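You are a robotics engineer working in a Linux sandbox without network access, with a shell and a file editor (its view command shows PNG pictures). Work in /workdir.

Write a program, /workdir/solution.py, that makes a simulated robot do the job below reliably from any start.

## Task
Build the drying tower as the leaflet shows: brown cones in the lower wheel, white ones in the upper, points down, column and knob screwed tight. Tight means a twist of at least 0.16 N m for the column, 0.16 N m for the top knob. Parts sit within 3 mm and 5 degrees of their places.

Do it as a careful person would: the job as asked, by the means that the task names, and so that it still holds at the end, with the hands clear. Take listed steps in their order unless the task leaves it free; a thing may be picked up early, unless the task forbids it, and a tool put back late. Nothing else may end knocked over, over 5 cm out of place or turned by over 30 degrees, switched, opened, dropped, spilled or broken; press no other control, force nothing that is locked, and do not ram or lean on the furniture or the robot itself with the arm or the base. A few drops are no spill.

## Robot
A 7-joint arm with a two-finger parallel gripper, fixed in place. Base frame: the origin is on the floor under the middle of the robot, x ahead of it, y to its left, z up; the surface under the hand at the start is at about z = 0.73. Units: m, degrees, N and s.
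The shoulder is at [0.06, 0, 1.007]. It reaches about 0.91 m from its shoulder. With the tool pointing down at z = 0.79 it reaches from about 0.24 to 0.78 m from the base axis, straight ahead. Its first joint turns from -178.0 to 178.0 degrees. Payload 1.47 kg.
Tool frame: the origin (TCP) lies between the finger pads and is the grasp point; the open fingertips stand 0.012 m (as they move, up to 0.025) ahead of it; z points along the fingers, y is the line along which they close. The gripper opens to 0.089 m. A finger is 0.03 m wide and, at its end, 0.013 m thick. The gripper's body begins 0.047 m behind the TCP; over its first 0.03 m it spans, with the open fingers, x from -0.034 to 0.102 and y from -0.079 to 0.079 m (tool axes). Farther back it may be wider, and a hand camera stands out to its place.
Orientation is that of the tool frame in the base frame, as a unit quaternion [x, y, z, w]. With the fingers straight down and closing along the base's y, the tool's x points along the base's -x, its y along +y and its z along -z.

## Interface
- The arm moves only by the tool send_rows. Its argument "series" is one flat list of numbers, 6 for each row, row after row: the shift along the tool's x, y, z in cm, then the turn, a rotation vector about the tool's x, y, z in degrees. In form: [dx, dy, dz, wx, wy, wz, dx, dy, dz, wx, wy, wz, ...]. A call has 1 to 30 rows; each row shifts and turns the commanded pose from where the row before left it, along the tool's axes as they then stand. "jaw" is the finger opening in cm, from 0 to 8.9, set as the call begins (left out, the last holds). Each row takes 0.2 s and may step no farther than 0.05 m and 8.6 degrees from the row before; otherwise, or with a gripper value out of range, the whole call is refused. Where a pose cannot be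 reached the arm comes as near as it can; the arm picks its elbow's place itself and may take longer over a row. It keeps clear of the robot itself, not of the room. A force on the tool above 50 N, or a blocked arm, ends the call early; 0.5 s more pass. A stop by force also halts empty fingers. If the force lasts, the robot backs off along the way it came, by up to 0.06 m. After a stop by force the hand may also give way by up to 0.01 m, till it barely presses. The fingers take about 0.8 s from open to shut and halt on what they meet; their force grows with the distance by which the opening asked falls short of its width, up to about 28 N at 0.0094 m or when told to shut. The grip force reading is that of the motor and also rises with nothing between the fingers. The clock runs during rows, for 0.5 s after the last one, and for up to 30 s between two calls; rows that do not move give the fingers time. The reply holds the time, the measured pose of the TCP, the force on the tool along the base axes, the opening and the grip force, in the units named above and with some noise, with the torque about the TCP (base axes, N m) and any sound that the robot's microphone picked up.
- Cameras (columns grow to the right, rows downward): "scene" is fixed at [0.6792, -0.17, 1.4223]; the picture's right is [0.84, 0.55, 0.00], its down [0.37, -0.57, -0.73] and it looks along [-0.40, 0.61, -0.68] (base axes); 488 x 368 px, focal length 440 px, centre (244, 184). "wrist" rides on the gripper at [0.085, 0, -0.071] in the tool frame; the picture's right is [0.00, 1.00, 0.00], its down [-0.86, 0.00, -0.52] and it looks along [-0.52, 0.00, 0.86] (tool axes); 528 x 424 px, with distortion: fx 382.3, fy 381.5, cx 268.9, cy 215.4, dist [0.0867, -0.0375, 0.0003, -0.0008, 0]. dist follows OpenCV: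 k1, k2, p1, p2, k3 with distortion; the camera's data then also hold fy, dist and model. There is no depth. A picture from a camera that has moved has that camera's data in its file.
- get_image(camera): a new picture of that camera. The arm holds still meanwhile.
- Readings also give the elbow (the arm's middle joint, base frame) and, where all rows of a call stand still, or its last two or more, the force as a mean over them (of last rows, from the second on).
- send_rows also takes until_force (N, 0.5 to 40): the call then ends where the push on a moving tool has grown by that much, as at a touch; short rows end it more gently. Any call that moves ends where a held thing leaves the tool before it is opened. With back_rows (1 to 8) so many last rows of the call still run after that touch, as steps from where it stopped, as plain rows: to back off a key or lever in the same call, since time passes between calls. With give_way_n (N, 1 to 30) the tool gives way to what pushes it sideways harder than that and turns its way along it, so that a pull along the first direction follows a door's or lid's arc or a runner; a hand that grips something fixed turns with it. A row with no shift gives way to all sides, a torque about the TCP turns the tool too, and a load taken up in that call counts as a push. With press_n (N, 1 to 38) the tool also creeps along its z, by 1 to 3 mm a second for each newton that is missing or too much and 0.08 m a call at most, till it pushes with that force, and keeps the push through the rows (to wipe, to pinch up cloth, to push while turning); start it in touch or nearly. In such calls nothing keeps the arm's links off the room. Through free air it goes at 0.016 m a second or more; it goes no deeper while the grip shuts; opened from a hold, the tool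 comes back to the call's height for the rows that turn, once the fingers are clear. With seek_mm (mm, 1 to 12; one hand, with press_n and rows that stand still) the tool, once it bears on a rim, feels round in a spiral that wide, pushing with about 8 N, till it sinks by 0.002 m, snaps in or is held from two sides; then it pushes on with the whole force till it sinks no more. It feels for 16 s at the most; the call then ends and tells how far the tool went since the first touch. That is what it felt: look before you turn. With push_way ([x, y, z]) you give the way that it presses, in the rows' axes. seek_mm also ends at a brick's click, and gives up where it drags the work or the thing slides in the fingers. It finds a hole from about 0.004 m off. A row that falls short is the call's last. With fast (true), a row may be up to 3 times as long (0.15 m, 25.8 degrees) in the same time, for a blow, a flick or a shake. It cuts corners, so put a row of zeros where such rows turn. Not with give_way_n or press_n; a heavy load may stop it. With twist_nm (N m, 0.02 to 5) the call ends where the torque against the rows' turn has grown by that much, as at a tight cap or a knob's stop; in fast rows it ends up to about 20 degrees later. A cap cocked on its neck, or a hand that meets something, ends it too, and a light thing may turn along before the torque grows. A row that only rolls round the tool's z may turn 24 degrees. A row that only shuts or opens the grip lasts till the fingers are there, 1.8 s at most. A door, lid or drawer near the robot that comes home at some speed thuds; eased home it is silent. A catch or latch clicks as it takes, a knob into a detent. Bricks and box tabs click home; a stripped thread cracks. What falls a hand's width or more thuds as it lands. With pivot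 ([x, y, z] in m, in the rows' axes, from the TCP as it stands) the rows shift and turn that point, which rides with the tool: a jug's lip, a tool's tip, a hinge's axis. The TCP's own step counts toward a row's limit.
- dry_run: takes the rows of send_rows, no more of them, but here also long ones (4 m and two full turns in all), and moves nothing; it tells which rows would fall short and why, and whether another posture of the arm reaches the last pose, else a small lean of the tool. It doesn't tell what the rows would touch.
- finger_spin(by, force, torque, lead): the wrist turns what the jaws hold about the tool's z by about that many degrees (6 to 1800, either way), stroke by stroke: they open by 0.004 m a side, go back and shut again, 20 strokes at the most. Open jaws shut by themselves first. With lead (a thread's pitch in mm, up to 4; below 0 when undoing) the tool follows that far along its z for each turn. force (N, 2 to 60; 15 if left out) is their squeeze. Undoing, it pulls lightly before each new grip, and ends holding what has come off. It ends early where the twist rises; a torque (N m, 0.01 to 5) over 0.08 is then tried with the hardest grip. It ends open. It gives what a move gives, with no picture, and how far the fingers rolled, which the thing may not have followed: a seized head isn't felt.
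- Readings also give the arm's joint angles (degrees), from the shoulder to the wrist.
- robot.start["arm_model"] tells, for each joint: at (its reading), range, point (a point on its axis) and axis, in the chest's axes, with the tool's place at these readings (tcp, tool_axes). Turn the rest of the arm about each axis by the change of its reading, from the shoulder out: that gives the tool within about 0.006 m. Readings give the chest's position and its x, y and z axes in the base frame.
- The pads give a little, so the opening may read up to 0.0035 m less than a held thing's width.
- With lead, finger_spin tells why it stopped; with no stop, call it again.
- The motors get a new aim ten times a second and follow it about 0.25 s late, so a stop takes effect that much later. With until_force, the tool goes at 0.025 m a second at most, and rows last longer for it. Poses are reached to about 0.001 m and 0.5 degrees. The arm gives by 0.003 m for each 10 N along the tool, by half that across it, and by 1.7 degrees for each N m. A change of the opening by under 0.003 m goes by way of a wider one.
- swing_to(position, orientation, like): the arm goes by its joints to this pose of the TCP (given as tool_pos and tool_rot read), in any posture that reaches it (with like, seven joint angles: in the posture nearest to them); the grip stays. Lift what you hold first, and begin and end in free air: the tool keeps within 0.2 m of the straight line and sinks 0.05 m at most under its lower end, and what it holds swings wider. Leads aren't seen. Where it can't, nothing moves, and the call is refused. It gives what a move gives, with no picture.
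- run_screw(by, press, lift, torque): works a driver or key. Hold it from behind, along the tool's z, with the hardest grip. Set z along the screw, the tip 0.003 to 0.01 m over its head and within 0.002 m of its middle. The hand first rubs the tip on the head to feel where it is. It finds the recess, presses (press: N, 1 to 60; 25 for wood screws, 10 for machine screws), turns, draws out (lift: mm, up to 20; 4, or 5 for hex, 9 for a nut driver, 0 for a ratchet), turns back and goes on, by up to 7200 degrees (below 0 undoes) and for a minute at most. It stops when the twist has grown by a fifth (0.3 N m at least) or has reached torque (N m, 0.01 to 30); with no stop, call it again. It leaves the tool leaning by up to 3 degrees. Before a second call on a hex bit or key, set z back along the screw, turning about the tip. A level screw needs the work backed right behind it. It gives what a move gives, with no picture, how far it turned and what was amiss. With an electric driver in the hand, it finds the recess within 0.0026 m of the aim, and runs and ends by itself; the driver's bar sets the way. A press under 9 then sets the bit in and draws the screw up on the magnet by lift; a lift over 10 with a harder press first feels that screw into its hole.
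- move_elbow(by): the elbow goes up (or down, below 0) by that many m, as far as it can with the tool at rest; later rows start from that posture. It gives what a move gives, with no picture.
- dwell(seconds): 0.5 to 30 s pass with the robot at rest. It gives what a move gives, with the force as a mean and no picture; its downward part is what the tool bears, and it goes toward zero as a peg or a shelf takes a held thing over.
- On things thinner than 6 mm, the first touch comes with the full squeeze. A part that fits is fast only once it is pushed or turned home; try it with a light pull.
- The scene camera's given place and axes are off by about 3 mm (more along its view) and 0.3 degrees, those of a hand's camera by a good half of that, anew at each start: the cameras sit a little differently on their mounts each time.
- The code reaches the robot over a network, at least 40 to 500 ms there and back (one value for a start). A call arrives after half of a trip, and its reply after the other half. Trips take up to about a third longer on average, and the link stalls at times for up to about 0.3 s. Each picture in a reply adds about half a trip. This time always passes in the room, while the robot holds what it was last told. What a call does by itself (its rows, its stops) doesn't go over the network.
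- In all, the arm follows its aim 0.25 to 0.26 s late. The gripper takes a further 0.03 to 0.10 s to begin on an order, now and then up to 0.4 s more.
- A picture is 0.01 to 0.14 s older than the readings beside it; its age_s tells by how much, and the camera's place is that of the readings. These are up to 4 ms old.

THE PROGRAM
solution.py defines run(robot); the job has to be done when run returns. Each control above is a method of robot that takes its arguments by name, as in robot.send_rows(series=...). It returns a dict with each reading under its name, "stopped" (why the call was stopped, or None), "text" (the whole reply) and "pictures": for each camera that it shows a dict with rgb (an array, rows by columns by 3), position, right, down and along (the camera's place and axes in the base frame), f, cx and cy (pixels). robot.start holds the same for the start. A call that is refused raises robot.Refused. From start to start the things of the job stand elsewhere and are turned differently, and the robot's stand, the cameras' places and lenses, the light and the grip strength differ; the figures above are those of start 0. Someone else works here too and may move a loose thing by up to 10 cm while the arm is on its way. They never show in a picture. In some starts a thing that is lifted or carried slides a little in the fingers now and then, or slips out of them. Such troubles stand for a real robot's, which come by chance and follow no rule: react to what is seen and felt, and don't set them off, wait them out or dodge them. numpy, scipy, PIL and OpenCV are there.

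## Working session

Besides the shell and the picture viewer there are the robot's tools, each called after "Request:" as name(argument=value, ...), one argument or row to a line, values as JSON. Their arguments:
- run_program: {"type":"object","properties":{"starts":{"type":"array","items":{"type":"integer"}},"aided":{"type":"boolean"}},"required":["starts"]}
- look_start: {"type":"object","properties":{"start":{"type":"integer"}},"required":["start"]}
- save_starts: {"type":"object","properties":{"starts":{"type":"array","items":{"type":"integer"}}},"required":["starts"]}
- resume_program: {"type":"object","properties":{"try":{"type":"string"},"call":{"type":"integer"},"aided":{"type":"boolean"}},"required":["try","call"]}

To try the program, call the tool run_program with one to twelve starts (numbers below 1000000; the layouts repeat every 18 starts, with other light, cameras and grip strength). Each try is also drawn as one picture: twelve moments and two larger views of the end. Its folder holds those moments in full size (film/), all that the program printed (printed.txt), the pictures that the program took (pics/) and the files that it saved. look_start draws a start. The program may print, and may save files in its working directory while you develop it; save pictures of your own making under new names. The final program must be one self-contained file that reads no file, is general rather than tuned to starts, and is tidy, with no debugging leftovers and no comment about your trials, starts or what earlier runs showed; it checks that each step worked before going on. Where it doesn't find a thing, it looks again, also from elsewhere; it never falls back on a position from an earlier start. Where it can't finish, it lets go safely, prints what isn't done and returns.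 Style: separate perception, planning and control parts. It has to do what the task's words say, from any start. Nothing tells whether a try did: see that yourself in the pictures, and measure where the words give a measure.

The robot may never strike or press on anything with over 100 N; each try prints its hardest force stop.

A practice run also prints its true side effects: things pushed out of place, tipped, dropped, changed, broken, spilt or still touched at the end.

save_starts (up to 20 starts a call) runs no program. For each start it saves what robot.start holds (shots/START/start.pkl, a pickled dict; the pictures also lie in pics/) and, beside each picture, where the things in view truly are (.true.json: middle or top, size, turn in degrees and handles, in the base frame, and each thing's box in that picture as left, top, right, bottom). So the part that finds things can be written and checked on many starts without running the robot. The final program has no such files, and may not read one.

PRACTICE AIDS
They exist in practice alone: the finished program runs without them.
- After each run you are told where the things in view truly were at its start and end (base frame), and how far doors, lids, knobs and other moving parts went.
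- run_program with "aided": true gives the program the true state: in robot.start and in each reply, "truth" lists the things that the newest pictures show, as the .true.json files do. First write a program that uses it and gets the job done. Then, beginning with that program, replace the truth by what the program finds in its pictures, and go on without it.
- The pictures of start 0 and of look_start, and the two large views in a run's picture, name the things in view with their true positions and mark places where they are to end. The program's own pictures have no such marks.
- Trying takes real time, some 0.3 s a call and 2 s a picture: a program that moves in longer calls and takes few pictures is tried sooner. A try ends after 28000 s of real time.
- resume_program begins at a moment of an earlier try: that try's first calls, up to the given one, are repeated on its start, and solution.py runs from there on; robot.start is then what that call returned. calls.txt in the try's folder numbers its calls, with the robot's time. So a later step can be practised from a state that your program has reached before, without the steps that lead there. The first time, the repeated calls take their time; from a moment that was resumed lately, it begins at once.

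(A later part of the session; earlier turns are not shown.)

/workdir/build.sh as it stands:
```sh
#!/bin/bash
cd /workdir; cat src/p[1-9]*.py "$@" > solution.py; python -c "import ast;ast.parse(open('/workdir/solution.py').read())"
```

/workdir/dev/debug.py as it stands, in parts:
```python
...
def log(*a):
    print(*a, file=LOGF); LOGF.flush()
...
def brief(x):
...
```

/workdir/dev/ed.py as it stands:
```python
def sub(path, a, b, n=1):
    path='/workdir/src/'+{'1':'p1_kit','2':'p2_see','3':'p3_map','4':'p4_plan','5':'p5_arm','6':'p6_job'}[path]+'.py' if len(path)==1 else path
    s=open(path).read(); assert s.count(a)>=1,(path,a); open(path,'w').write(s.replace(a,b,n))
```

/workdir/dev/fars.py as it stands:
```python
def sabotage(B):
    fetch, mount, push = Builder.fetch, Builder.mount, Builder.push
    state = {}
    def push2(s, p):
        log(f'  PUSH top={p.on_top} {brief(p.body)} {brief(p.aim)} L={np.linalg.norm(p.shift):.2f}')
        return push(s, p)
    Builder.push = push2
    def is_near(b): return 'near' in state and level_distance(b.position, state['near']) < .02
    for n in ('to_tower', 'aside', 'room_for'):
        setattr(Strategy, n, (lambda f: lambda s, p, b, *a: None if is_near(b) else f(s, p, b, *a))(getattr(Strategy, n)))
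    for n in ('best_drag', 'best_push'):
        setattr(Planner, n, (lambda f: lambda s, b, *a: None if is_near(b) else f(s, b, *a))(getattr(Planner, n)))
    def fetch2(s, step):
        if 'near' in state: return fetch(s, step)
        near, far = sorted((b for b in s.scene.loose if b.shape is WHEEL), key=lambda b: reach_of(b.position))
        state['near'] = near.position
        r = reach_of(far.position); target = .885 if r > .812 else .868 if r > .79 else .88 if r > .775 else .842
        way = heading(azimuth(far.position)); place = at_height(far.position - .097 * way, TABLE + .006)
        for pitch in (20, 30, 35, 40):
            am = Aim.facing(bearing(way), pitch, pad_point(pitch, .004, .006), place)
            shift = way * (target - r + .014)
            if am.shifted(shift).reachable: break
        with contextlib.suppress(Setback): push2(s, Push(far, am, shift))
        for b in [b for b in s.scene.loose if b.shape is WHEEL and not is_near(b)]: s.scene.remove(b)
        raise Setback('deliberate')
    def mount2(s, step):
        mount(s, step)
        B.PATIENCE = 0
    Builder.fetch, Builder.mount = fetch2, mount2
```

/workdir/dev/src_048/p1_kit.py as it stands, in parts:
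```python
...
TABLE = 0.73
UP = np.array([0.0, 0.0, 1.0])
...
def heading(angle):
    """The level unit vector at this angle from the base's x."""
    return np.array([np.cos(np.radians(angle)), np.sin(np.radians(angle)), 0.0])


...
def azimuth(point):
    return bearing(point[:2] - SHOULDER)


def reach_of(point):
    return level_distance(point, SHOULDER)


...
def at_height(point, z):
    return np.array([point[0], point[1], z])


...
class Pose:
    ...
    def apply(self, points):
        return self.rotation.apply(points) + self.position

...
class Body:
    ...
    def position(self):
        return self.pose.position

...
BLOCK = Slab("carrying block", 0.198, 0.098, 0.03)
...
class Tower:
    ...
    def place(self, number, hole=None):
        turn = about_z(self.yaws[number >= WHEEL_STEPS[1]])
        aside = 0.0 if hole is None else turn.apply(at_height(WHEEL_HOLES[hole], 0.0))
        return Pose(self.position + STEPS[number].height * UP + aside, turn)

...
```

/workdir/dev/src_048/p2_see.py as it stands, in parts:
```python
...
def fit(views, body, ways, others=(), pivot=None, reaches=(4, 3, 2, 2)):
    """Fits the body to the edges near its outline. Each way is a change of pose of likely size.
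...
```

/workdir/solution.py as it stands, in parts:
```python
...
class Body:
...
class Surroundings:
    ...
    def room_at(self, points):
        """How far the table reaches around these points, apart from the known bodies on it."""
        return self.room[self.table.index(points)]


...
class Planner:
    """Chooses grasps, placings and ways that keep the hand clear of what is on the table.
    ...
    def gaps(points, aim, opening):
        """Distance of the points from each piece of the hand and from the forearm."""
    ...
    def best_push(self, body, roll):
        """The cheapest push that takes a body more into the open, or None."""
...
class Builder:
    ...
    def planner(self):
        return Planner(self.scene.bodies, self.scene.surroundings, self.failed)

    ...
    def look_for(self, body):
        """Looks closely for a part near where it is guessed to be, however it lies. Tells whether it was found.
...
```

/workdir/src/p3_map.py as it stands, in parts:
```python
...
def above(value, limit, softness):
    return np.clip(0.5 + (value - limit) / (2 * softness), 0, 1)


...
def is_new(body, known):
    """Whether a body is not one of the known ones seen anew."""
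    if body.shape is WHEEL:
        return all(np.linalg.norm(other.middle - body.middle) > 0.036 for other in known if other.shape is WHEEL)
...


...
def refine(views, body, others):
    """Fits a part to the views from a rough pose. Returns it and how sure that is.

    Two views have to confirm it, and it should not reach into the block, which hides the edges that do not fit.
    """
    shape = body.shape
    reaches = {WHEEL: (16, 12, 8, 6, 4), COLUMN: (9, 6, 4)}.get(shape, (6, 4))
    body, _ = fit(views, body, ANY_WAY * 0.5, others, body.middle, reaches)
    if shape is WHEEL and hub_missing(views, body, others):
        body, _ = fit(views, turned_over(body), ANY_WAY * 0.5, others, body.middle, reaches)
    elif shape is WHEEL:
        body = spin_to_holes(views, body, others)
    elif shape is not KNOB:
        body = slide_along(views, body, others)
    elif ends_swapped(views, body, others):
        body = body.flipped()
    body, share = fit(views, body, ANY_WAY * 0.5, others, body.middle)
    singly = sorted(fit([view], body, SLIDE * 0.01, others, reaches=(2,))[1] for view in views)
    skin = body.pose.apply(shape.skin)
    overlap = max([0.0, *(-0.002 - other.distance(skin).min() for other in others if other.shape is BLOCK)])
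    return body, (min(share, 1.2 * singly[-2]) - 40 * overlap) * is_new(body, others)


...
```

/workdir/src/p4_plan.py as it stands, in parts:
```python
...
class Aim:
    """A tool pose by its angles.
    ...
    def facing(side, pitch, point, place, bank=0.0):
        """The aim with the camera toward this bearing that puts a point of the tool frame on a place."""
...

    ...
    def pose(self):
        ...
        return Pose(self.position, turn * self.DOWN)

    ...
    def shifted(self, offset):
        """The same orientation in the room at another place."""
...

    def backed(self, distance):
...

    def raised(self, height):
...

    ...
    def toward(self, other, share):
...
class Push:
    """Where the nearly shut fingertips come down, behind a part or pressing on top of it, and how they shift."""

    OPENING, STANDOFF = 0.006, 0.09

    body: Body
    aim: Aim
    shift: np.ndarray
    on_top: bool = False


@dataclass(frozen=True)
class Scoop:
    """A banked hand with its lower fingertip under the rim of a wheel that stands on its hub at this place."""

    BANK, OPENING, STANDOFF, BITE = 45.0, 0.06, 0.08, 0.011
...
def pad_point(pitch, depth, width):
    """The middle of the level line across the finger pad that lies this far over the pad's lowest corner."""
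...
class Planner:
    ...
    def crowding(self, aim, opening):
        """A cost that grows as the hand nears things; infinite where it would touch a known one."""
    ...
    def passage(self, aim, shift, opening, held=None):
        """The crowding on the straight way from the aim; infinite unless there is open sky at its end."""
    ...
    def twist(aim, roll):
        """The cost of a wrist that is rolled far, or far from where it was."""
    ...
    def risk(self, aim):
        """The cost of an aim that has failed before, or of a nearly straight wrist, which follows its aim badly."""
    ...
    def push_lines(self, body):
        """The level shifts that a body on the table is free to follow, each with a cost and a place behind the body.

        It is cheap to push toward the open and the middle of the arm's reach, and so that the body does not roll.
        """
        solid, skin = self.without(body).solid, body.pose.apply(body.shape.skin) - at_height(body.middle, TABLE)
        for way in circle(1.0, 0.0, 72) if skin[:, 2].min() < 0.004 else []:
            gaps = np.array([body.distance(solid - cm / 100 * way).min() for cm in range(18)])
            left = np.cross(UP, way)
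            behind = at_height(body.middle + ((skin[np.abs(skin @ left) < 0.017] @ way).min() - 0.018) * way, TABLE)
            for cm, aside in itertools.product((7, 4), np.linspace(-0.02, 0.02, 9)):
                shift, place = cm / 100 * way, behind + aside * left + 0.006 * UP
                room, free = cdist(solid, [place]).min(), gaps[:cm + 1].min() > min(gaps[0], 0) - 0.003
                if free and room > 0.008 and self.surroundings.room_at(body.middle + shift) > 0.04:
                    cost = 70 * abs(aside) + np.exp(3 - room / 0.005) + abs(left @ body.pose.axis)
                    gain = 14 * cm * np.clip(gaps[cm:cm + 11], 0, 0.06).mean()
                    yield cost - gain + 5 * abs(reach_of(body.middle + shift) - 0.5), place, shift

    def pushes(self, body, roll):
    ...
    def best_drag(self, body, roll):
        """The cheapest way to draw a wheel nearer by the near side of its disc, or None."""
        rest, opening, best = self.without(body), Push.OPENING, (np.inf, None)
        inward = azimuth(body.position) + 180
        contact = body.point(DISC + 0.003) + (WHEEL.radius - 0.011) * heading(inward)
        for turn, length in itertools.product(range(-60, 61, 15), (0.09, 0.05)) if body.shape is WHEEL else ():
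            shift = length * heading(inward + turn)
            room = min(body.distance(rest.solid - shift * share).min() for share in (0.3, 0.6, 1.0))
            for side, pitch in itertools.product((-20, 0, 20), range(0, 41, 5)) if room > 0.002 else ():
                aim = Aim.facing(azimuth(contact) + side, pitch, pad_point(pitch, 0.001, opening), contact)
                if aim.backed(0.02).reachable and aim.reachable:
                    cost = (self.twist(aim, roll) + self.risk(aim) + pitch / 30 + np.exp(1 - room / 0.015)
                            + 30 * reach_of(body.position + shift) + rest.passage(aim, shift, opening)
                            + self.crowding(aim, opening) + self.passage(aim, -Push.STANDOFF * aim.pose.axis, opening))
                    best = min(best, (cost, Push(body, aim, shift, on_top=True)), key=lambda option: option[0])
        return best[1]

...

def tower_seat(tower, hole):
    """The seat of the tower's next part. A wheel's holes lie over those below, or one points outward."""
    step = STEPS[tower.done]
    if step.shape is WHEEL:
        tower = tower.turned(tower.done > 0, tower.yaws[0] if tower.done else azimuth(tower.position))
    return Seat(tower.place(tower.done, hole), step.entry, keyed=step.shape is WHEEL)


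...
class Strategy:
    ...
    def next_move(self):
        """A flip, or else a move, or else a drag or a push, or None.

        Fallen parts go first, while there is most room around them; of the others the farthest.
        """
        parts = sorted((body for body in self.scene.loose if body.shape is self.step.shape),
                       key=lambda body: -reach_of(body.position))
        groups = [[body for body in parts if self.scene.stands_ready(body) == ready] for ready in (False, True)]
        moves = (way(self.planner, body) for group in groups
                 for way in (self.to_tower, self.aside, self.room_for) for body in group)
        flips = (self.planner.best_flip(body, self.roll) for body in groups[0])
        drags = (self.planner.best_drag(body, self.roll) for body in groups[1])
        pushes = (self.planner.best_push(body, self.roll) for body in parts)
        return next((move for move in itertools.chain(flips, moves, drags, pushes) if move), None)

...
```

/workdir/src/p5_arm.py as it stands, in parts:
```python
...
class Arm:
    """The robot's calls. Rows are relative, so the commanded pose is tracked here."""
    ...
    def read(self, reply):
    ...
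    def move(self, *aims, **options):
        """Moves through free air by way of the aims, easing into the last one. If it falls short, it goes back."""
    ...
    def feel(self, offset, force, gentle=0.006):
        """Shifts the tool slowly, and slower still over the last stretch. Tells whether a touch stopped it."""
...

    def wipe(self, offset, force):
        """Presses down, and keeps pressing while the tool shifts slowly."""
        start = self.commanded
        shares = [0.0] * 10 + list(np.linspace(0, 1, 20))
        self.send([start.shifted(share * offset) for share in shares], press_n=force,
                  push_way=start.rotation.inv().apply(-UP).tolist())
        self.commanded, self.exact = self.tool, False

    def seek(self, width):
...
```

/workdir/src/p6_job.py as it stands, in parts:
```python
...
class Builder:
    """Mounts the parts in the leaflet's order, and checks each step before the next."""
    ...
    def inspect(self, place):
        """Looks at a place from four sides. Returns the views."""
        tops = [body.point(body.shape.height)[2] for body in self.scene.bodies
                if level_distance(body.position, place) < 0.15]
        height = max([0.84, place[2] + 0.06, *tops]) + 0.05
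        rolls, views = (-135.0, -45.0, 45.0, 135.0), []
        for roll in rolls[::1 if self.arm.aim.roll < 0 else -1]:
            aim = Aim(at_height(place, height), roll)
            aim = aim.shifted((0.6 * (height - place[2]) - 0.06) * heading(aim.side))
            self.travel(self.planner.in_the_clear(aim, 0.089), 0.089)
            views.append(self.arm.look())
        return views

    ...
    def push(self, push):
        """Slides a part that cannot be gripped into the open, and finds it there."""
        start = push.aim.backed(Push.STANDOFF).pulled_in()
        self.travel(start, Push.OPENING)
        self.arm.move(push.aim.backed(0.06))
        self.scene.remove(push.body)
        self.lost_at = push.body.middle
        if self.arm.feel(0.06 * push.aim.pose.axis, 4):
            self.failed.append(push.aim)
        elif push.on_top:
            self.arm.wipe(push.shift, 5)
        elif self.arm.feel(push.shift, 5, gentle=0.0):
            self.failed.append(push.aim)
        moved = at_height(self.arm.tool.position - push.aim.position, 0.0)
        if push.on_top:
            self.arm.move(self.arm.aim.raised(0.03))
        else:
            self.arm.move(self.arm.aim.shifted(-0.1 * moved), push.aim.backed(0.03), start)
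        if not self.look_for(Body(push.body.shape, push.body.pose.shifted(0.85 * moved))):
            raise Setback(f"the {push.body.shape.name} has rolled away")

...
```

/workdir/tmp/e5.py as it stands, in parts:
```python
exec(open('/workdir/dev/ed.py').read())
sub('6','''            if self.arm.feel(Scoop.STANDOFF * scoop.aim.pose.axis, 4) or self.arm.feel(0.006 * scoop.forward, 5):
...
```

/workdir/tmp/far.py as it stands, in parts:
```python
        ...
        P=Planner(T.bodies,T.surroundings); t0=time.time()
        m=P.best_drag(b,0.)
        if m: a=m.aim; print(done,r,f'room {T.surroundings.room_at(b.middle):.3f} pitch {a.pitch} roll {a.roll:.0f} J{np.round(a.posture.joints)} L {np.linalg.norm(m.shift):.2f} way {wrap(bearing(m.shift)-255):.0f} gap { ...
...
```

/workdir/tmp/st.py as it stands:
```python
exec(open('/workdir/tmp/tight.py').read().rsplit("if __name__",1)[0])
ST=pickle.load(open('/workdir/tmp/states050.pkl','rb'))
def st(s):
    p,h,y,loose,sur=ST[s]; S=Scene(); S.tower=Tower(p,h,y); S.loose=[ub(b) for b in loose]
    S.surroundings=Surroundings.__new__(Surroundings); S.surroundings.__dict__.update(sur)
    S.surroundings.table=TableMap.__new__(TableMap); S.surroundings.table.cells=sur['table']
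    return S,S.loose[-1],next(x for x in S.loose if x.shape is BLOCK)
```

```bash
cd /workdir && python - <<'E'
exec(open('/workdir/dev/ed.py').read())
sub('4','''    on_top: bool = False
''','''    on_top: bool = False

    @property
    def end(self):
        """A hand that draws a far part nearer comes more upright on the way, so that the wrist stays bent."""
        return replace(self.aim.shifted(self.shift), pitch=self.aim.pitch - 20 * self.on_top)
''')
sub('4','''            for side, pitch in itertools.product((-20, 0, 20), range(0, 41, 5)) if room > 0.002 else ():
                aim = Aim.facing(azimuth(contact) + side, pitch, pad_point(pitch, 0.001, opening), contact)
                if aim.backed(0.02).reachable and aim.reachable:
                    cost = (self.twist(aim, roll) + self.risk(aim) + pitch / 30 + np.exp(1 - room / 0.015)
                            + 30 * reach_of(body.position + shift) + rest.passage(aim, shift, opening)
                            + self.crowding(aim, opening) + self.passage(aim, -Push.STANDOFF * aim.pose.axis, opening))
                    best = min(best, (cost, Push(body, aim, shift, on_top=True)), key=lambda option: option[0])
''','''            for pitch in range(25, 41, 5) if room > 0.002 else ():
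                aim = Aim.facing(azimuth(contact), pitch, pad_point(pitch, 0.001, opening), contact)
                drag = Push(body, aim, shift, on_top=True)
                if aim.reachable and drag.end.raised(0.03).reachable:
                    cost = (self.twist(aim, roll) + self.risk(aim) + pitch / 30 + np.exp(1 - room / 0.015)
                            + 30 * reach_of(body.position + shift) + rest.crowding(drag.end, opening)
                            + self.crowding(aim, opening) + self.passage(aim, -Push.STANDOFF * aim.pose.axis, opening))
                    best = min(best, (cost, drag), key=lambda option: option[0])
''')
sub('4','''def tower_seat(tower, hole):''','''def viewpoints(place, height):
    """Four aims from which the hand camera sees a place: all round it, or, for a far one, from this side and above."""
    stances = [(roll, 0.0, roll, 0.6 * (height - place[2]) - 0.06) for roll in (-135.0, -45.0, 45.0, 135.0)]
    if reach_of(place) > 0.76:
        back = 1.25 * (reach_of(place) - 0.69)
        stances = [(-150.0, 0.0, -150.0, back), (0.0, 25.0, -130.0, 0.1), (0.0, 25.0, 130.0, 0.1),
                   (150.0, 0.0, 150.0, back)]
    return [Aim(at_height(place, height), roll, pitch).shifted(distance * heading(azimuth(place) + way))
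            for roll, pitch, way, distance in stances]


def tower_seat(tower, hole):''')
sub('6','''        height = max([0.84, place[2] + 0.06, *tops]) + 0.05
        rolls, views = (-135.0, -45.0, 45.0, 135.0), []
        for roll in rolls[::1 if self.arm.aim.roll < 0 else -1]:
            aim = Aim(at_height(place, height), roll)
            aim = aim.shifted((0.6 * (height - place[2]) - 0.06) * heading(aim.side))
''','''        aims, views = viewpoints(place, max([0.84, place[2] + 0.06, *tops]) + 0.05), []
        for aim in aims[::1 if self.arm.aim.roll < 0 else -1]:
''')
sub('5','''    def wipe(self, offset, force):
        """Presses down, and keeps pressing while the tool shifts slowly."""
        start = self.commanded
        shares = [0.0] * 10 + list(np.linspace(0, 1, 20))
        self.send([start.shifted(share * offset) for share in shares], press_n=force,
                  push_way=start.rotation.inv().apply(-UP).tolist())
        self.commanded, self.exact = self.tool, False
''','''    def wipe(self, end, force):
        """Presses down, keeps pressing on the way to an aim, and lifts off there."""
        start = self.aim
        way = [start.toward(end, share).pose for share in np.clip(np.linspace(-0.5, 1, 30), 0, 1)]
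        self.send(way, press_n=force, push_way=start.pose.rotation.inv().apply(-UP).tolist())
        self.send([self.commanded.shifted(height * UP) for height in (0.01, 0.02, 0.03)])
        self.commanded, self.exact = self.tool, False
''')
sub('6','''        if self.arm.feel(0.06 * push.aim.pose.axis, 4):
            self.failed.append(push.aim)
        elif push.on_top:
            self.arm.wipe(push.shift, 5)
        elif self.arm.feel(push.shift, 5, gentle=0.0):
            self.failed.append(push.aim)
        moved = at_height(self.arm.tool.position - push.aim.position, 0.0)
        if push.on_top:
            self.arm.move(self.arm.aim.raised(0.03))
        else:
            self.arm.move(self.arm.aim.shifted(-0.1 * moved), push.aim.backed(0.03), start)
''','''        touched = self.arm.feel(0.06 * push.aim.pose.axis, 4)
        if push.on_top:
            self.arm.wipe(push.end, 5)
        elif touched or self.arm.feel(push.shift, 5, gentle=0.0):
            self.failed.append(push.aim)
        moved = at_height(self.arm.tool.position - push.aim.position, 0.0)
        if not push.on_top:
            self.arm.move(self.arm.aim.shifted(-0.1 * moved), push.aim.backed(0.03), start)
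''')
sub('3','''    Two views have to confirm it, and it should not reach into the block, which hides the edges that do not fit.''','''    Two views have to confirm it, and it should not reach into the table or the block, which hide edges that do not fit.''')
sub('3','''    overlap = max([0.0, *(-0.002 - other.distance(skin).min() for other in others if other.shape is BLOCK)])
    return body, (min(share, 1.2 * singly[-2]) - 40 * overlap) * is_new(body, others)''','''    gaps = [skin[:, 2] - TABLE + 0.002, *(other.distance(skin) for other in others if other.shape is BLOCK)]
    overlap = max(-0.002 - np.min(gaps), 0.0)
    return body, (min(share, 1.2 * singly[-2]) - 40 * overlap) * is_new(body, others)''')
E
python - <<'E'
s=open('/workdir/dev/fars.py').read()
s=s.replace("""        with contextlib.suppress(Setback): push2(s, Push(far, am, shift))
""","""        feel = Arm.feel
        Arm.feel = lambda a, o, f, gentle=.006: feel(a, o, 25 if f == 5 else f, gentle)
        with contextlib.suppress(Setback): push2(s, Push(far, am, shift))
        Arm.feel = feel
""")
s=s.replace("    Builder.push = push2\n","""    Builder.push = push2
    send = Arm.send
    def send2(a, poses, **k):
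        r = send(a, poses, **k); off = a.tool.position - a.commanded.position
        if np.linalg.norm(off) > .003 or 'press_n' in k: log(f'    #{SPY.n} OFF {off * 1e3} {brief(a.aim)} z={a.tool.position[2]} J={np.round(a.joints)} F={SPY.last["force"]}', SPY.last['text'].split(chr(10))[-1][:100])
        return r
    Arm.send = send2
""")
open('/workdir/dev/fars.py','w').write(s)
E
awk 'length>120' src/*.py; timeout 300 python tmp/far.py; ./build.sh dev/debug.py dev/fars.py
```

```text
0 0.84 room 0.020 pitch 25 roll 0 J[75. 64.  0. 57.  0. 34.  0.] L 0.09 way -15 gap 2.8 1s
0 0.85 room 0.013 pitch 25 roll 0 J[75. 68.  0. 50.  0. 37.  0.] L 0.09 way -15 gap 2.8 1s
0 0.86 room 0.008 pitch 30 roll 0 J[75. 67.  0. 55.  0. 28.  0.] L 0.09 way -15 gap 2.8 1s
0 0.88 room 0.000 pitch 35 roll 0 J[75. 70.  0. 52.  0. 23.  0.] L 0.09 way -15 gap 2.8 0s
0 0.89 None 0s
0 0.9 None 0s
0 0.91 None 0s
0 0.92 None 0s
7 0.84 room 0.020 pitch 25 roll 0 J[75. 64.  0. 57.  0. 34.  0.] L 0.09 way 0 gap 2.8 0s
7 0.85 room 0.013 pitch 25 roll 0 J[75. 68.  0. 50.  0. 37.  0.] L 0.09 way 0 gap 2.8 1s
7 0.86 room 0.008 pitch 30 roll 0 J[75. 67.  0. 55.  0. 28.  0.] L 0.09 way 0 gap 2.8 1s
7 0.88 room 0.000 pitch 35 roll 0 J[75. 70.  0. 52.  0. 23.  0.] L 0.09 way 0 gap 2.8 0s
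7 0.89 None 0s
7 0.9 None 0s
7 0.91 None 0s
7 0.92 None 0s
```

Request:
run_program(
  starts=[312,317,291,287],
  aided=true,
)

```text
start 312: the program ran to its end; ended at 377 s after 109 calls; force stops 0; side effects: none; picture: runs/054_start312/film.png
truly, at the start (base frame, m): tower foot middle [0.386, 0.357, 0.765], turned 91.0 degrees; cone wheel middle [0.169, 0.493, 0.75], turned 136.0 degrees; cone wheel middle [0.3, 0.781, 0.75], turned 171.0 degrees; brown cone middle [0.591, 0.346, 0.78], turned -74.0 degrees; brown cone middle [0.601, 0.31, 0.78], turned -74.0 degrees; brown cone middle [0.612, 0.273, 0.78], turned -74.0 degrees; brown cone middle [0.622, 0.237, 0.78], turned -74.0 degrees; brown cone middle [0.632, 0.2, 0.78], turned -74.0 degrees; white cone middle [0.634, 0.359, 0.78], turned -74.0 degrees; white cone middle [0.645, 0.322, 0.78], turned -74.0 degrees; white cone middle [0.655, 0.286, 0.78], turned -74.0 degrees; white cone middle [0.665, 0.249, 0.78], turned -74.0 degrees; white cone middle [0.676, 0.213, 0.78], turned -74.0 degrees; column middle [0.089, 0.586, 0.786], turned -15.0 degrees; top knob middle [0.436, 0.521, 0.741], turned -65.0 degrees
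truly, at the end (base frame, m): tower foot middle [0.386, 0.357, 0.765], turned 91.0 degrees; cone wheel middle [0.169, 0.493, 0.75], turned 136.0 degrees; cone wheel middle [0.386, 0.357, 0.77], turned 48.0 degrees; brown cone middle [0.591, 0.346, 0.78], turned -74.0 degrees; brown cone middle [0.601, 0.31, 0.78], turned -74.0 degrees; brown cone middle [0.612, 0.273, 0.78], turned -74.0 degrees; brown cone middle [0.622, 0.237, 0.78], turned -74.0 degrees; brown cone middle [0.632, 0.2, 0.78], turned -74.0 degrees; white cone middle [0.634, 0.359, 0.78], turned -74.0 degrees; white cone middle [0.645, 0.322, 0.78], turned -74.0 degrees; white cone middle [0.655, 0.286, 0.78], turned -74.0 degrees; white cone middle [0.665, 0.249, 0.78], turned -74.0 degrees; white cone middle [0.676, 0.213, 0.78], turned -74.0 degrees; column middle [0.089, 0.586, 0.786], turned -15.0 degrees; top knob middle [0.436, 0.521, 0.741], turned -65.0 degrees; carrying block middle [0.633, 0.279, 0.745], turned -74.0 degrees
RESULT deliberate

start 317: the program ran to its end; ended at 425 s after 129 calls; force stops 0; side effects: none; picture: runs/054_start317/film.png
truly, at the start (base frame, m): tower foot middle [0.343, 0.388, 0.765], turned -118.0 degrees; cone wheel middle [0.189, 0.553, 0.75], turned 135.0 degrees; cone wheel middle [0.21, 0.794, 0.75], turned -71.0 degrees; brown cone middle [0.538, 0.347, 0.78], turned -58.0 degrees; brown cone middle [0.558, 0.315, 0.78], turned -58.0 degrees; brown cone middle [0.578, 0.283, 0.78], turned -58.0 degrees; brown cone middle [0.598, 0.251, 0.78], turned -58.0 degrees; brown cone middle [0.618, 0.218, 0.78], turned -58.0 degrees; white cone middle [0.576, 0.371, 0.78], turned -58.0 degrees; white cone middle [0.597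, 0.339, 0.78], turned -58.0 degrees; white cone middle [0.617, 0.307, 0.78], turned -58.0 degrees; white cone middle [0.637, 0.274, 0.78], turned -58.0 degrees; white cone middle [0.657, 0.242, 0.78], turned -58.0 degrees; column middle [0.246, 0.624, 0.786], turned -58.0 degrees; top knob middle [0.401, 0.626, 0.741], turned 44.0 degrees; carrying block middle [0.597, 0.295, 0.745], turned -58.0 degrees
truly, at the end (base frame, m): tower foot middle [0.343, 0.388, 0.765], turned -118.0 degrees; cone wheel middle [0.189, 0.553, 0.75], turned 135.0 degrees; cone wheel middle [0.344, 0.388, 0.77], turned -163.0 degrees; brown cone middle [0.538, 0.347, 0.78], turned -58.0 degrees; brown cone middle [0.558, 0.315, 0.78], turned -58.0 degrees; brown cone middle [0.578, 0.283, 0.78], turned -58.0 degrees; brown cone middle [0.598, 0.251, 0.78], turned -58.0 degrees; brown cone middle [0.618, 0.218, 0.78], turned -58.0 degrees; white cone middle [0.576, 0.371, 0.78], turned -58.0 degrees; white cone middle [0.597, 0.339, 0.78], turned -58.0 degrees; white cone middle [0.617, 0.307, 0.78], turned -58.0 degrees; white cone middle [0.637, 0.274, 0.78], turned -58.0 degrees; white cone middle [0.657, 0.242, 0.78], turned -58.0 degrees; column middle [0.246, 0.624, 0.786], turned -58.0 degrees; top knob middle [0.401, 0.626, 0.741], turned 44.0 degrees; carrying block middle [0.597, 0.295, 0.745], turned -58.0 degrees
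RESULT deliberate

start 291: the program ran to its end; ended at 295 s after 100 calls; force stops 0; side effects: none; picture: runs/054_start291/film.png
truly, at the start (base frame, m): tower foot middle [0.138, 0.406, 0.765], turned 21.0 degrees; cone wheel middle [-0.03, 0.572, 0.75], turned -164.0 degrees; cone wheel middle [0.217, 0.752, 0.75], turned -132.0 degrees; brown cone middle [0.379, 0.39, 0.78], turned -61.0 degrees; brown cone middle [0.397, 0.356, 0.78], turned -61.0 degrees; brown cone middle [0.416, 0.323, 0.78], turned -61.0 degrees; brown cone middle [0.434, 0.29, 0.78], turned -61.0 degrees; brown cone middle [0.453, 0.256, 0.78], turned -61.0 degrees; white cone middle [0.418, 0.411, 0.78], turned -61.0 degrees; white cone middle [0.437, 0.378, 0.78], turned -61.0 degrees; white cone middle [0.455, 0.345, 0.78], turned -61.0 degrees; white cone middle [0.474, 0.311, 0.78], turned -61.0 degrees; white cone middle [0.492, 0.278, 0.78], turned -61.0 degrees; column middle [0.09, 0.639, 0.786], turned -30.0 degrees; top knob middle [0.202, 0.593, 0.741], turned -70.0 degrees
truly, at the end (base frame, m): tower foot middle [0.138, 0.406, 0.765], turned 21.0 degrees; cone wheel middle [-0.03, 0.572, 0.75], turned -164.0 degrees; cone wheel middle [0.138, 0.406, 0.77], turned -65.0 degrees; brown cone middle [0.379, 0.39, 0.78], turned -61.0 degrees; brown cone middle [0.397, 0.356, 0.78], turned -61.0 degrees; brown cone middle [0.416, 0.323, 0.78], turned -61.0 degrees; brown cone middle [0.434, 0.29, 0.78], turned -61.0 degrees; brown cone middle [0.453, 0.256, 0.78], turned -61.0 degrees; white cone middle [0.418, 0.411, 0.78], turned -61.0 degrees; white cone middle [0.437, 0.378, 0.78], turned -61.0 degrees; white cone middle [0.455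, 0.345, 0.78], turned -61.0 degrees; white cone middle [0.474, 0.311, 0.78], turned -61.0 degrees; white cone middle [0.492, 0.278, 0.78], turned -61.0 degrees; column middle [0.09, 0.639, 0.786], turned -30.0 degrees; top knob middle [0.202, 0.593, 0.741], turned -70.0 degrees; carrying block middle [0.435, 0.334, 0.745], turned -61.0 degrees
RESULT deliberate

start 287: the program ran to its end; ended at 371 s after 114 calls; force stops 0; side effects: none; picture: runs/054_start287/film.png
truly, at the start (base frame, m): tower foot middle [0.391, 0.458, 0.765], turned -128.0 degrees; cone wheel middle [0.205, 0.575, 0.75], turned 47.0 degrees; cone wheel middle [0.276, 0.745, 0.75], turned -120.0 degrees; brown cone middle [0.43, 0.275, 0.78], turned -39.0 degrees; brown cone middle [0.46, 0.251, 0.78], turned -39.0 degrees; brown cone middle [0.489, 0.227, 0.78], turned -39.0 degrees; brown cone middle [0.519, 0.204, 0.78], turned -39.0 degrees; brown cone middle [0.549, 0.18, 0.78], turned -39.0 degrees; white cone middle [0.458, 0.31, 0.78], turned -39.0 degrees; white cone middle [0.488, 0.286, 0.78], turned -39.0 degrees; white cone middle [0.517, 0.262, 0.78], turned -39.0 degrees; white cone middle [0.547, 0.239, 0.78], turned -39.0 degrees; white cone middle [0.577, 0.215, 0.78], turned -39.0 degrees; column middle [0.033, 0.66, 0.786], turned -79.0 degrees; top knob middle [0.43, 0.582, 0.741], turned -152.0 degrees; carrying block middle [0.503, 0.245, 0.745], turned -39.0 degrees
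truly, at the end (base frame, m): tower foot middle [0.391, 0.458, 0.765], turned -128.0 degrees; cone wheel middle [0.205, 0.575, 0.75], turned 47.0 degrees; cone wheel middle [0.391, 0.458, 0.77], turned -163.0 degrees; brown cone middle [0.43, 0.275, 0.78], turned -39.0 degrees; brown cone middle [0.46, 0.251, 0.78], turned -39.0 degrees; brown cone middle [0.489, 0.227, 0.78], turned -39.0 degrees; brown cone middle [0.519, 0.204, 0.78], turned -39.0 degrees; brown cone middle [0.549, 0.18, 0.78], turned -39.0 degrees; white cone middle [0.458, 0.31, 0.78], turned -39.0 degrees; white cone middle [0.488, 0.286, 0.78], turned -39.0 degrees; white cone middle [0.517, 0.262, 0.78], turned -39.0 degrees; white cone middle [0.547, 0.239, 0.78], turned -39.0 degrees; white cone middle [0.577, 0.215, 0.78], turned -39.0 degrees; column middle [0.033, 0.66, 0.786], turned -79.0 degrees; top knob middle [0.43, 0.582, 0.741], turned -152.0 degrees; carrying block middle [0.503, 0.245, 0.745], turned -39.0 degrees
RESULT deliberate
```

```bash
cd /workdir && cp dev/candidate_048.py solution.py; for d in runs/054*; do echo "== $d"; sed -n '7,$p' $d/dev.log | grep -vE "File|Traceback|\^|raise|self\.|B\.build|SystemError| survey |recover|seated|tower share|ELBOW|withdraw|surveyed|locate" | cut -c1-200; done
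```

```text
== runs/054_start287
  PUSH top=False wheel(0.78@74 z20) lean 0 r=0.677 roll=0 pitch=30 L=0.12
#20 t=51.6 cpu=20 push  J=[76, 23, -27, 102, 12, 58, 126]
#29 t=90.2 cpu=24 look_for wheel(0.88@74 z20) lean 0 J=[62, 28, 12, 110, -13, 20, 9]
  fallen wheel(0.88@74 z20) lean 0 share 0.85 err [0.2 0.1 0. ] lean 0.0/0 yaw -0.3
#41 !!! SETBACK deliberate
  hints cpu=60 wheel(0.87@74 z20) lean 0 wheel(0.59@77 z80) lean 0 wheel(0.81@76 z110) lean 0
#51 t=161.0 cpu=60 look_for wheel(0.87@74 z20) lean 0 J=[14, -13, 1, 105, 0, 58, 0]
  fallen wheel(0.88@74 z20) lean 0 share 0.84 err [0.  0.2 0. ] lean 0.0/0 yaw -0.4
  PUSH top=True wheel(0.88@74 z20) lean 0 r=0.830 roll=0 pitch=35 L=0.09
#67 t=222.5 cpu=93 push  J=[66, 55, 35, 54, -29, 78, -129]
    #77 send_rows p=[0.2678, 0.7121, 0.7817] F=[-0.8, 0.6, 4.6] o=0.0054 J=[78, 57, -6, 66, 8, 42, -4] []
    #77 OFF [ 1.2  1.5 -3.1] r=0.740 roll=0 pitch=15 z=0.7817 J=[78. 57. -6. 66.  8. 42. -4.] F=[-0.8, 0.6, 4.6] chest axes: [[1.0, 0.0, 0.0], [0.0, 1.0, 0.0001], [0.0, -0.0001, 1.0]]
    #78 OFF [ 0.4  0.  -7.3] r=0.740 roll=0 pitch=15 z=0.8075 J=[78. 54. -6. 66.  7. 44. -3.] F=[-0.4, -0.6, -0.6] chest axes: [[1.0, 0.0, 0.0], [0.0, 1.0, 0.0], [0.0, 0.0, 1.0]]
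#78 t=267.7 cpu=98 look_for wheel(0.80@74 z20) lean 0 J=[78, 54, -6, 66, 7, 44, -3]
  fallen wheel(0.78@74 z20) lean 0 share 0.87 err [0.3 0.3 0. ] lean 0.0/0 yaw 0.3
#95 t=314.9 cpu=125 take wheel(0.78@74 z20) lean 0 r=0.780 roll=0 pitch=20 J=[64, 54, 32, 55, -26, 77, -133]
#104 t=347.5 cpu=130 mount wheel J=[75, 62, -2, 54, 3, 44, -1]
  held wheel at [-16.6   0.   53.1] same o=0.0298 err [-0.   0.6  0.3] lean 0.3/0 yaw 0.3
  lowered high=0.8 r=0.563 roll=-15 pitch=20 off [-0.   0.5  0. ]
END #114 t=370.8 done=1 cpu=135
== runs/054_start291
  PUSH top=False wheel(0.77@78 z20) lean 0 r=0.673 roll=0 pitch=20 L=0.09
#26 t=63.8 cpu=31 push  J=[85, -6, -5, 138, -1, 49, -133]
#35 t=101.3 cpu=34 look_for wheel(0.84@78 z20) lean 0 J=[92, 30, -14, 105, 14, 26, -9]
  fallen wheel(0.84@78 z20) lean 0 share 0.85 err [-0.1  0.4  0. ] lean 0.0/0 yaw -0.4
#45 !!! SETBACK deliberate
  hints cpu=67 wheel(0.84@78 z20) lean 0 wheel(0.58@98 z55) lean 0 wheel(0.80@76 z110) lean 0
#53 t=162.7 cpu=67 look_for wheel(0.84@78 z20) lean 0 J=[31, -13, 1, 105, 0, 58, 0]
  fallen wheel(0.84@78 z20) lean 0 share 0.85 err [-0.   0.5  0. ] lean 0.0/0 yaw -0.4
#69 t=217.7 cpu=96 take wheel(0.84@78 z20) lean 0 r=0.836 roll=-15 pitch=40 J=[70, 54, 33, 55, -26, 78, -132]
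#85 t=261.2 cpu=102 mount wheel J=[83, 68, -7, 53, -15, 22, 31]
  held wheel at [-31.7   0.   45.5] same o=0.0308 err [-0.2 -0.3  0.4] lean 0.1/0 yaw -0.1
  lowered high=0.5 r=0.411 roll=52 pitch=40 off [-0.3  0.3  0. ]
END #100 t=295.1 done=1 cpu=112
== runs/054_start312
  PUSH top=False wheel(0.82@73 z20) lean 0 r=0.719 roll=0 pitch=30 L=0.08
#20 t=52.9 cpu=21 push  J=[57, 6, -10, 123, 1, 51, 133]
#29 t=90.3 cpu=25 look_for wheel(0.88@73 z20) lean 0 J=[67, 34, 7, 103, -10, 17, 7]
  fallen wheel(0.88@73 z20) lean 0 share 0.84 err [-0.6  0.4  0. ] lean 0.0/0 yaw -0.3
#43 !!! SETBACK deliberate
  hints cpu=63 wheel(0.87@73 z20) lean 0 wheel(0.51@79 z80) lean 0 wheel(0.81@71 z110) lean 0
#53 t=167.5 cpu=63 look_for wheel(0.87@73 z20) lean 0 J=[21, -14, -3, 105, -1, 58, 1]
  fallen wheel(0.88@73 z20) lean 0 share 0.85 err [-0.5  0.3  0. ] lean 0.0/0 yaw -0.3
  PUSH top=True wheel(0.88@73 z20) lean 0 r=0.832 roll=0 pitch=35 L=0.09
#67 t=225.6 cpu=98 push  J=[69, 53, 27, 55, -22, 77, -131]
    #77 send_rows p=[0.2768, 0.7123, 0.7817] F=[0.5, 1.1, 3.4] o=0.0052 J=[76, 58, -4, 65, 5, 42, -2] []
    #77 OFF [ 0.4  2.1 -3.1] r=0.742 roll=-0 pitch=15 z=0.7817 J=[76. 58. -4. 65.  5. 42. -2.] F=[0.5, 1.1, 3.4] chest axes: [[1.0, 0.0, 0.0], [0.0, 1.0, 0.0001], [0.0, -0.0001, 1.0]]
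    #78 OFF [-0.2 -0.  -6.4] r=0.742 roll=-0 pitch=15 z=0.8084 J=[75. 55. -4. 65.  4. 45. -2.] F=[0.6, -0.4, 0.3] chest axes: [[1.0, 0.0, 0.0], [0.0, 1.0, 0.0], [0.0, 0.0, 1.0]]
#78 t=273.3 cpu=103 look_for wheel(0.81@73 z20) lean 0 J=[75, 55, -4, 65, 4, 45, -2]
  fallen wheel(0.79@73 z20) lean 0 share 0.79 err [-0.1  0.2  0. ] lean 0.0/0 yaw -0.5
#91 t=316.2 cpu=131 take wheel(0.79@73 z20) lean 0 r=0.784 roll=-0 pitch=20 J=[76, 51, -18, 56, 14, 75, 138]
#98 t=348.9 cpu=136 mount wheel J=[69, 63, 8, 51, -10, 46, 4]
  held wheel at [-15.6   0.   50.3] MOVED [ 1.1  0.  -2.4] turn [ 0.1  0.4 -0.2] o=0.0317 err [ 0.8 -0.2  2.6] lean 0.3/0 yaw -0.2
  lowered high=2.7 r=0.484 roll=-98 pitch=20 off [ 0.4 -0.6  0. ]
END #109 t=377.1 done=1 cpu=141
== runs/054_start317
  PUSH top=False wheel(0.81@79 z20) lean 0 r=0.713 roll=0 pitch=20 L=0.07
#18 t=50.0 cpu=20 push  J=[56, 6, -3, 123, 0, 51, 134]
#27 t=85.7 cpu=24 look_for wheel(0.87@79 z20) lean 0 J=[77, 36, 2, 94, -2, 30, 1]
  fallen wheel(0.87@79 z20) lean 0 share 0.81 err [-0.5 -0.2  0. ] lean 0.0/0 yaw -0.1
#43 !!! SETBACK deliberate
  hints cpu=57 wheel(0.56@76 z55) lean 0 wheel(0.86@79 z20) lean 0 wheel(0.80@78 z145) lean 0
#51 t=156.7 cpu=57 look_for wheel(0.56@76 z55) lean 0 J=[16, -13, 0, 105, 0, 58, 0]
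  fallen wheel(0.57@77 z59) lean 180 share 0.12 err [ 2.1 -0.7 39.1] lean 180.0/0 yaw 5.4
#61 t=193.3 cpu=70 look_for wheel(0.81@79 z20) lean 0 J=[92, 22, -20, 102, 8, 58, 129]
  fallen wheel(0.87@79 z20) lean 0 share 0.84 err [-0.4  0.1  0. ] lean 0.0/0 yaw -0.2
  fallen wheel(0.87@79 z20) lean 0 share 0.80 err [-0.6 -0.   0. ] lean 0.0/0 yaw -0.1
  PUSH top=True wheel(0.87@79 z20) lean 0 r=0.819 roll=0 pitch=30 L=0.09
#86 t=286.0 cpu=124 push  J=[88, 54, -36, 56, 29, 77, 129]
    #97 send_rows p=[0.1955, 0.7182, 0.7811] F=[-0.4, 1.0, 3.4] o=0.0064 J=[80, 58, -1, 62, 1, 49, -1] []
    #97 OFF [ 0.7  1.8 -3.8] r=0.729 roll=-0 pitch=10 z=0.7811 J=[80. 58. -1. 62.  1. 49. -1.] F=[-0.4, 1.0, 3.4] chest axes: [[1.0, 0.0, 0.0], [0.0, 1.0, 0.0001], [0.0, -0.0001, 1.0]]
    #98 OFF [ 1.3  0.8 -8.4] r=0.729 roll=-0 pitch=10 z=0.8065 J=[80. 56. -1. 62.  1. 52. -1.] F=[0.1, -0.1, 0.5] chest axes: [[1.0, 0.0, 0.0], [0.0, 1.0, 0.0], [0.0, 0.0, 1.0]]
#98 t=333.8 cpu=129 look_for wheel(0.79@79 z20) lean 0 J=[80, 56, -1, 62, 1, 52, -1]
  fallen wheel(0.77@79 z20) lean 0 share 0.80 err [0.2 0.  0. ] lean 0.0/0 yaw 0.0
#112 t=368.8 cpu=147 take wheel(0.77@79 z20) lean 0 r=0.768 roll=-0 pitch=20 J=[80, 50, -11, 56, 9, 75, 141]
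#120 t=401.3 cpu=152 mount wheel J=[72, 58, 13, 61, -16, 42, 8]
  held wheel at [-17.1   0.   51.5] MOVED [-0.8  0.  -0.6] turn [-0.3 -1.4  0.7] o=0.0309 err [-0.7  0.1  0.8] lean 1.4/0 yaw 0.1
  lowered high=1.4 r=0.480 roll=-65 pitch=21 off [ 0.3 -0.3  0. ]
END #129 t=424.6 done=1 cpu=157
```

```bash
cd /workdir; cmp solution.py dev/candidate_048.py && echo "solution.py is the validated build"; awk 'length>120' src/*.py; diff -r dev/src_048 src | grep -c '^[<>]'; sed -n '/    def push(self, push)/,/def scoop_up/p' src/p6_job.py; sed -n '/def best_drag/,/def best_scoop/p' src/p4_plan.py; sed -n '/^def refine/,/^def find_fallen/p' src/p3_map.py; ls tmp/*.py | tr '\n' ' '
```

```text
solution.py is the validated build
140
    def push(self, push):
        """Slides a part that cannot be gripped into the open, and finds it there."""
        start = push.aim.backed(Push.STANDOFF).pulled_in()
        self.travel(start, Push.OPENING)
        self.arm.move(push.aim.backed(0.06))
        self.scene.remove(push.body)
        self.lost_at = push.body.middle
        touched = self.arm.feel(0.06 * push.aim.pose.axis, 4)
        if push.on_top:
            self.arm.wipe(push.end, 5)
        elif touched or self.arm.feel(push.shift, 5, gentle=0.0):
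            self.failed.append(push.aim)
        moved = at_height(self.arm.tool.position - push.aim.position, 0.0)
        if not push.on_top:
            self.arm.move(self.arm.aim.shifted(-0.1 * moved), push.aim.backed(0.03), start)
        if not self.look_for(Body(push.body.shape, push.body.pose.shifted(0.85 * moved))):
            raise Setback(f"the {push.body.shape.name} has rolled away")

    def scoop_up(self, body, scoop):
    def best_drag(self, body, roll):
        """The cheapest way to draw a wheel nearer by the near side of its disc, or None."""
        rest, opening, best = self.without(body), Push.OPENING, (np.inf, None)
        inward = azimuth(body.position) + 180
        contact = body.point(DISC + 0.003) + (WHEEL.radius - 0.011) * heading(inward)
        for turn, length in itertools.product(range(-60, 61, 15), (0.09, 0.05)) if body.shape is WHEEL else ():
            shift = length * heading(inward + turn)
            room = min(body.distance(rest.solid - shift * share).min() for share in (0.3, 0.6, 1.0))
            for pitch in range(25, 41, 5) if room > 0.002 else ():
                aim = Aim.facing(azimuth(contact), pitch, pad_point(pitch, 0.001, opening), contact)
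                drag = Push(body, aim, shift, on_top=True)
                if aim.reachable and drag.end.raised(0.03).reachable:
                    cost = (self.twist(aim, roll) + self.risk(aim) + pitch / 30 + np.exp(1 - room / 0.015)
                            + 30 * reach_of(body.position + shift) + rest.crowding(drag.end, opening)
                            + self.crowding(aim, opening) + self.passage(aim, -Push.STANDOFF * aim.pose.axis, opening))
                    best = min(best, (cost, drag), key=lambda option: option[0])
        return best[1]

    def best_scoop(self, places, bank, roll):
def refine(views, body, others):
    """Fits a part to the views from a rough pose. Returns it and how sure that is.

    Two views have to confirm it, and it should not reach into the table or the block, which hide edges that do not fit.
    """
    shape = body.shape
    reaches = {WHEEL: (16, 12, 8, 6, 4), COLUMN: (9, 6, 4)}.get(shape, (6, 4))
    body, _ = fit(views, body, ANY_WAY * 0.5, others, body.middle, reaches)
    if shape is WHEEL and hub_missing(views, body, others):
        body, _ = fit(views, turned_over(body), ANY_WAY * 0.5, others, body.middle, reaches)
    elif shape is WHEEL:
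        body = spin_to_holes(views, body, others)
    elif shape is not KNOB:
        body = slide_along(views, body, others)
    elif ends_swapped(views, body, others):
        body = body.flipped()
    body, share = fit(views, body, ANY_WAY * 0.5, others, body.middle)
    singly = sorted(fit([view], body, SLIDE * 0.01, others, reaches=(2,))[1] for view in views)
    skin = body.pose.apply(shape.skin)
    gaps = [skin[:, 2] - TABLE + 0.002, *(other.distance(skin) for other in others if other.shape is BLOCK)]
    overlap = max(-0.002 - np.min(gaps), 0.0)
    return body, (min(share, 1.2 * singly[-2]) - 40 * overlap) * is_new(body, others)


def find_fallen(views, tint, guess, bodies):
tmp/a.py tmp/data.py tmp/e.py tmp/e1.py tmp/e2.py tmp/e3.py tmp/e4.py tmp/e5.py tmp/f0.py tmp/f1.py tmp/f2.py tmp/f3.py tmp/f4.py tmp/fake.py tmp/falls.py tmp/far.py tmp/far2.py tmp/geo.py tmp/hand.py tmp/k1.py tmp/k2.py tmp/k3.py tmp/lay.py tmp/m1.py tmp/mont.py tmp/p3_try.py tmp/patch1.py tmp/patch2.py tmp/q.py tmp/r1.py tmp/r305.py tmp/r305b.py tmp/r305c.py tmp/s1.py tmp/sets.py tmp/sol_026.py tmp/st.py tmp/state.py tmp/t0.py tmp/t1.py tmp/t2.py tmp/t20.py tmp/t21.py tmp/t22.py tmp/t23.py tmp/t24.py tmp/t25.py tmp/t26.py tmp/t27.py tmp/t3.py tmp/t4.py tmp/t5.py tmp/t6.py tmp/t7.py tmp/t8.py tmp/t9.py tmp/tight.py tmp/tight2.py tmp/u1.py tmp/u2.py tmp/u3.py tmp/u4.py tmp/u5.py tmp/u6.py tmp/u7.py tmp/u8.py tmp/u9.py tmp/v1.py tmp/v2.py tmp/v3.py tmp/v4.py tmp/v5.py tmp/w1.py tmp/w2.py tmp/w3.py tmp/w4.py tmp/w5.py tmp/why.py tmp/why2.py tmp/why3.py tmp/why4.py tmp/why5.py tmp/x1.py tmp/x2.py tmp/x3.py tmp/x4.py tmp/x5.py tmp/x6.py tmp/x7.py tmp/x8.py 
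```

```bash
cd /workdir && python - <<'E'
exec(open('/workdir/dev/ed.py').read())
sub('6','''        """Slides a part that cannot be gripped into the open, and finds it there."""''','''        """Slides a part that cannot be gripped into the open or into reach, and finds it there."""''')
sub('6','''            self.arm.wipe(push.end, 5)
        elif touched or self.arm.feel(push.shift, 5, gentle=0.0):
            self.failed.append(push.aim)
        moved = at_height(self.arm.tool.position - push.aim.position, 0.0)
        if not push.on_top:
            self.arm.move(self.arm.aim.shifted(-0.1 * moved), push.aim.backed(0.03), start)
        if not self.look_for(Body(push.body.shape, push.body.pose.shifted(0.85 * moved))):
''','''            self.arm.wipe(push.end, 5)
            moved = push.shift
        else:
            if touched or self.arm.feel(push.shift, 5, gentle=0.0):
                self.failed.append(push.aim)
            moved = 0.85 * at_height(self.arm.tool.position - push.aim.position, 0.0)
            self.arm.move(self.arm.aim.shifted(-0.12 * moved), push.aim.backed(0.03), start)
        if not self.look_for(Body(push.body.shape, push.body.pose.shifted(moved))):
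''')
sub('4','''                if free and room > 0.008 and self.surroundings.room_at(body.middle + shift) > 0.04:
                    cost = 70 * abs(aside) + np.exp(3 - room / 0.005) + abs(left @ body.pose.axis)
                    gain = 14 * cm * np.clip(gaps[cm:cm + 11], 0, 0.06).mean()
                    yield cost - gain + 5 * abs(reach_of(body.middle + shift) - 0.5), place, shift
''','''                reach = reach_of(body.middle + shift)
                if free and room > 0.008 and reach < 0.8 and self.surroundings.room_at(body.middle + shift) > 0.04:
                    cost = 70 * abs(aside) + np.exp(3 - room / 0.005) + abs(left @ body.pose.axis)
                    gain = 14 * cm * np.clip(gaps[cm:cm + 11], 0, 0.06).mean()
                    yield cost - gain + 5 * abs(reach - 0.5), place, shift
''')
sub('4','''    def best_drag(self, body, roll):''','''    def best_drag(self, body):''')
sub('4','''                    cost = (self.twist(aim, roll) + self.risk(aim) + pitch / 30 + np.exp(1 - room / 0.015)
                            + 30 * reach_of(body.position + shift) + rest.crowding(drag.end, opening)
                            + self.crowding(aim, opening) + self.passage(aim, -Push.STANDOFF * aim.pose.axis, opening))
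''','''                    cost = self.risk(aim) + pitch / 30 + np.exp(1 - room / 0.015) + 30 * reach_of(body.position + shift)
                    cost += self.crowding(aim, opening) + rest.crowding(drag.end, opening)
                    cost += self.passage(aim, -Push.STANDOFF * aim.pose.axis, opening)
''')
sub('4','''self.planner.best_drag(body, self.roll) for body''','''self.planner.best_drag(body) for body''')
sub('5','''        """Presses down, keeps pressing on the way to an aim, and lifts off there."""''','''        """Presses down, keeps pressing on the way to an aim, and lifts off. The press shifts the commanded pose."""''')
E
sed -i 's/P.best_drag(b,0.)/P.best_drag(b)/' tmp/far.py; awk 'length>120' src/*.py; timeout 200 python tmp/far.py | head -5
cat > tmp/far3.py <<'E'
exec(open('/workdir/tmp/st.py').read())
S,b,blk=st(154); P=Planner(S.bodies,S.surroundings); t0=time.time(); p=P.best_push(b,0.); print('push',p and (np.round(p.shift,3),p.aim.pitch,p.end.pitch),f'{time.time()-t0:.0f}s')
E
timeout 200 python tmp/far3.py; ./build.sh; python -m pyflakes solution.py 2>&1 | head; wc -l solution.py; cp solution.py dev/candidate_055.py; rm -rf dev/src_055; cp -r src dev/src_055
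```

```text
0 0.84 room 0.020 pitch 25 roll 0 J[75. 64.  0. 57.  0. 34.  0.] L 0.09 way -15 gap 2.8 0s
0 0.85 room 0.013 pitch 25 roll 0 J[75. 68.  0. 50.  0. 37.  0.] L 0.09 way -15 gap 2.8 1s
0 0.86 room 0.008 pitch 30 roll 0 J[75. 67.  0. 55.  0. 28.  0.] L 0.09 way -15 gap 2.8 0s
0 0.88 room 0.000 pitch 35 roll 0 J[75. 70.  0. 52.  0. 23.  0.] L 0.09 way -15 gap 2.8 0s
0 0.89 None 0s
push (array([0. , 0.1, 0. ]), 0, 0) 17s
python3.13: No module named pyflakes
2578 solution.py
Traceback (most recent call last):
  File "/workdir/tmp/far.py", line 13, in <module>
    else: print(done,r,None,f'{time.time()-t0:.0f}s',flush=True)
          ~~~~~^^^^^^^^^^^^^^^^^^^^^^^^^^^^^^^^^^^^^^^^^^^^^^^^^
BrokenPipeError: [Errno 32] Broken pipe
Exception ignored on flushing sys.stdout:
BrokenPipeError: [Errno 32] Broken pipe
```

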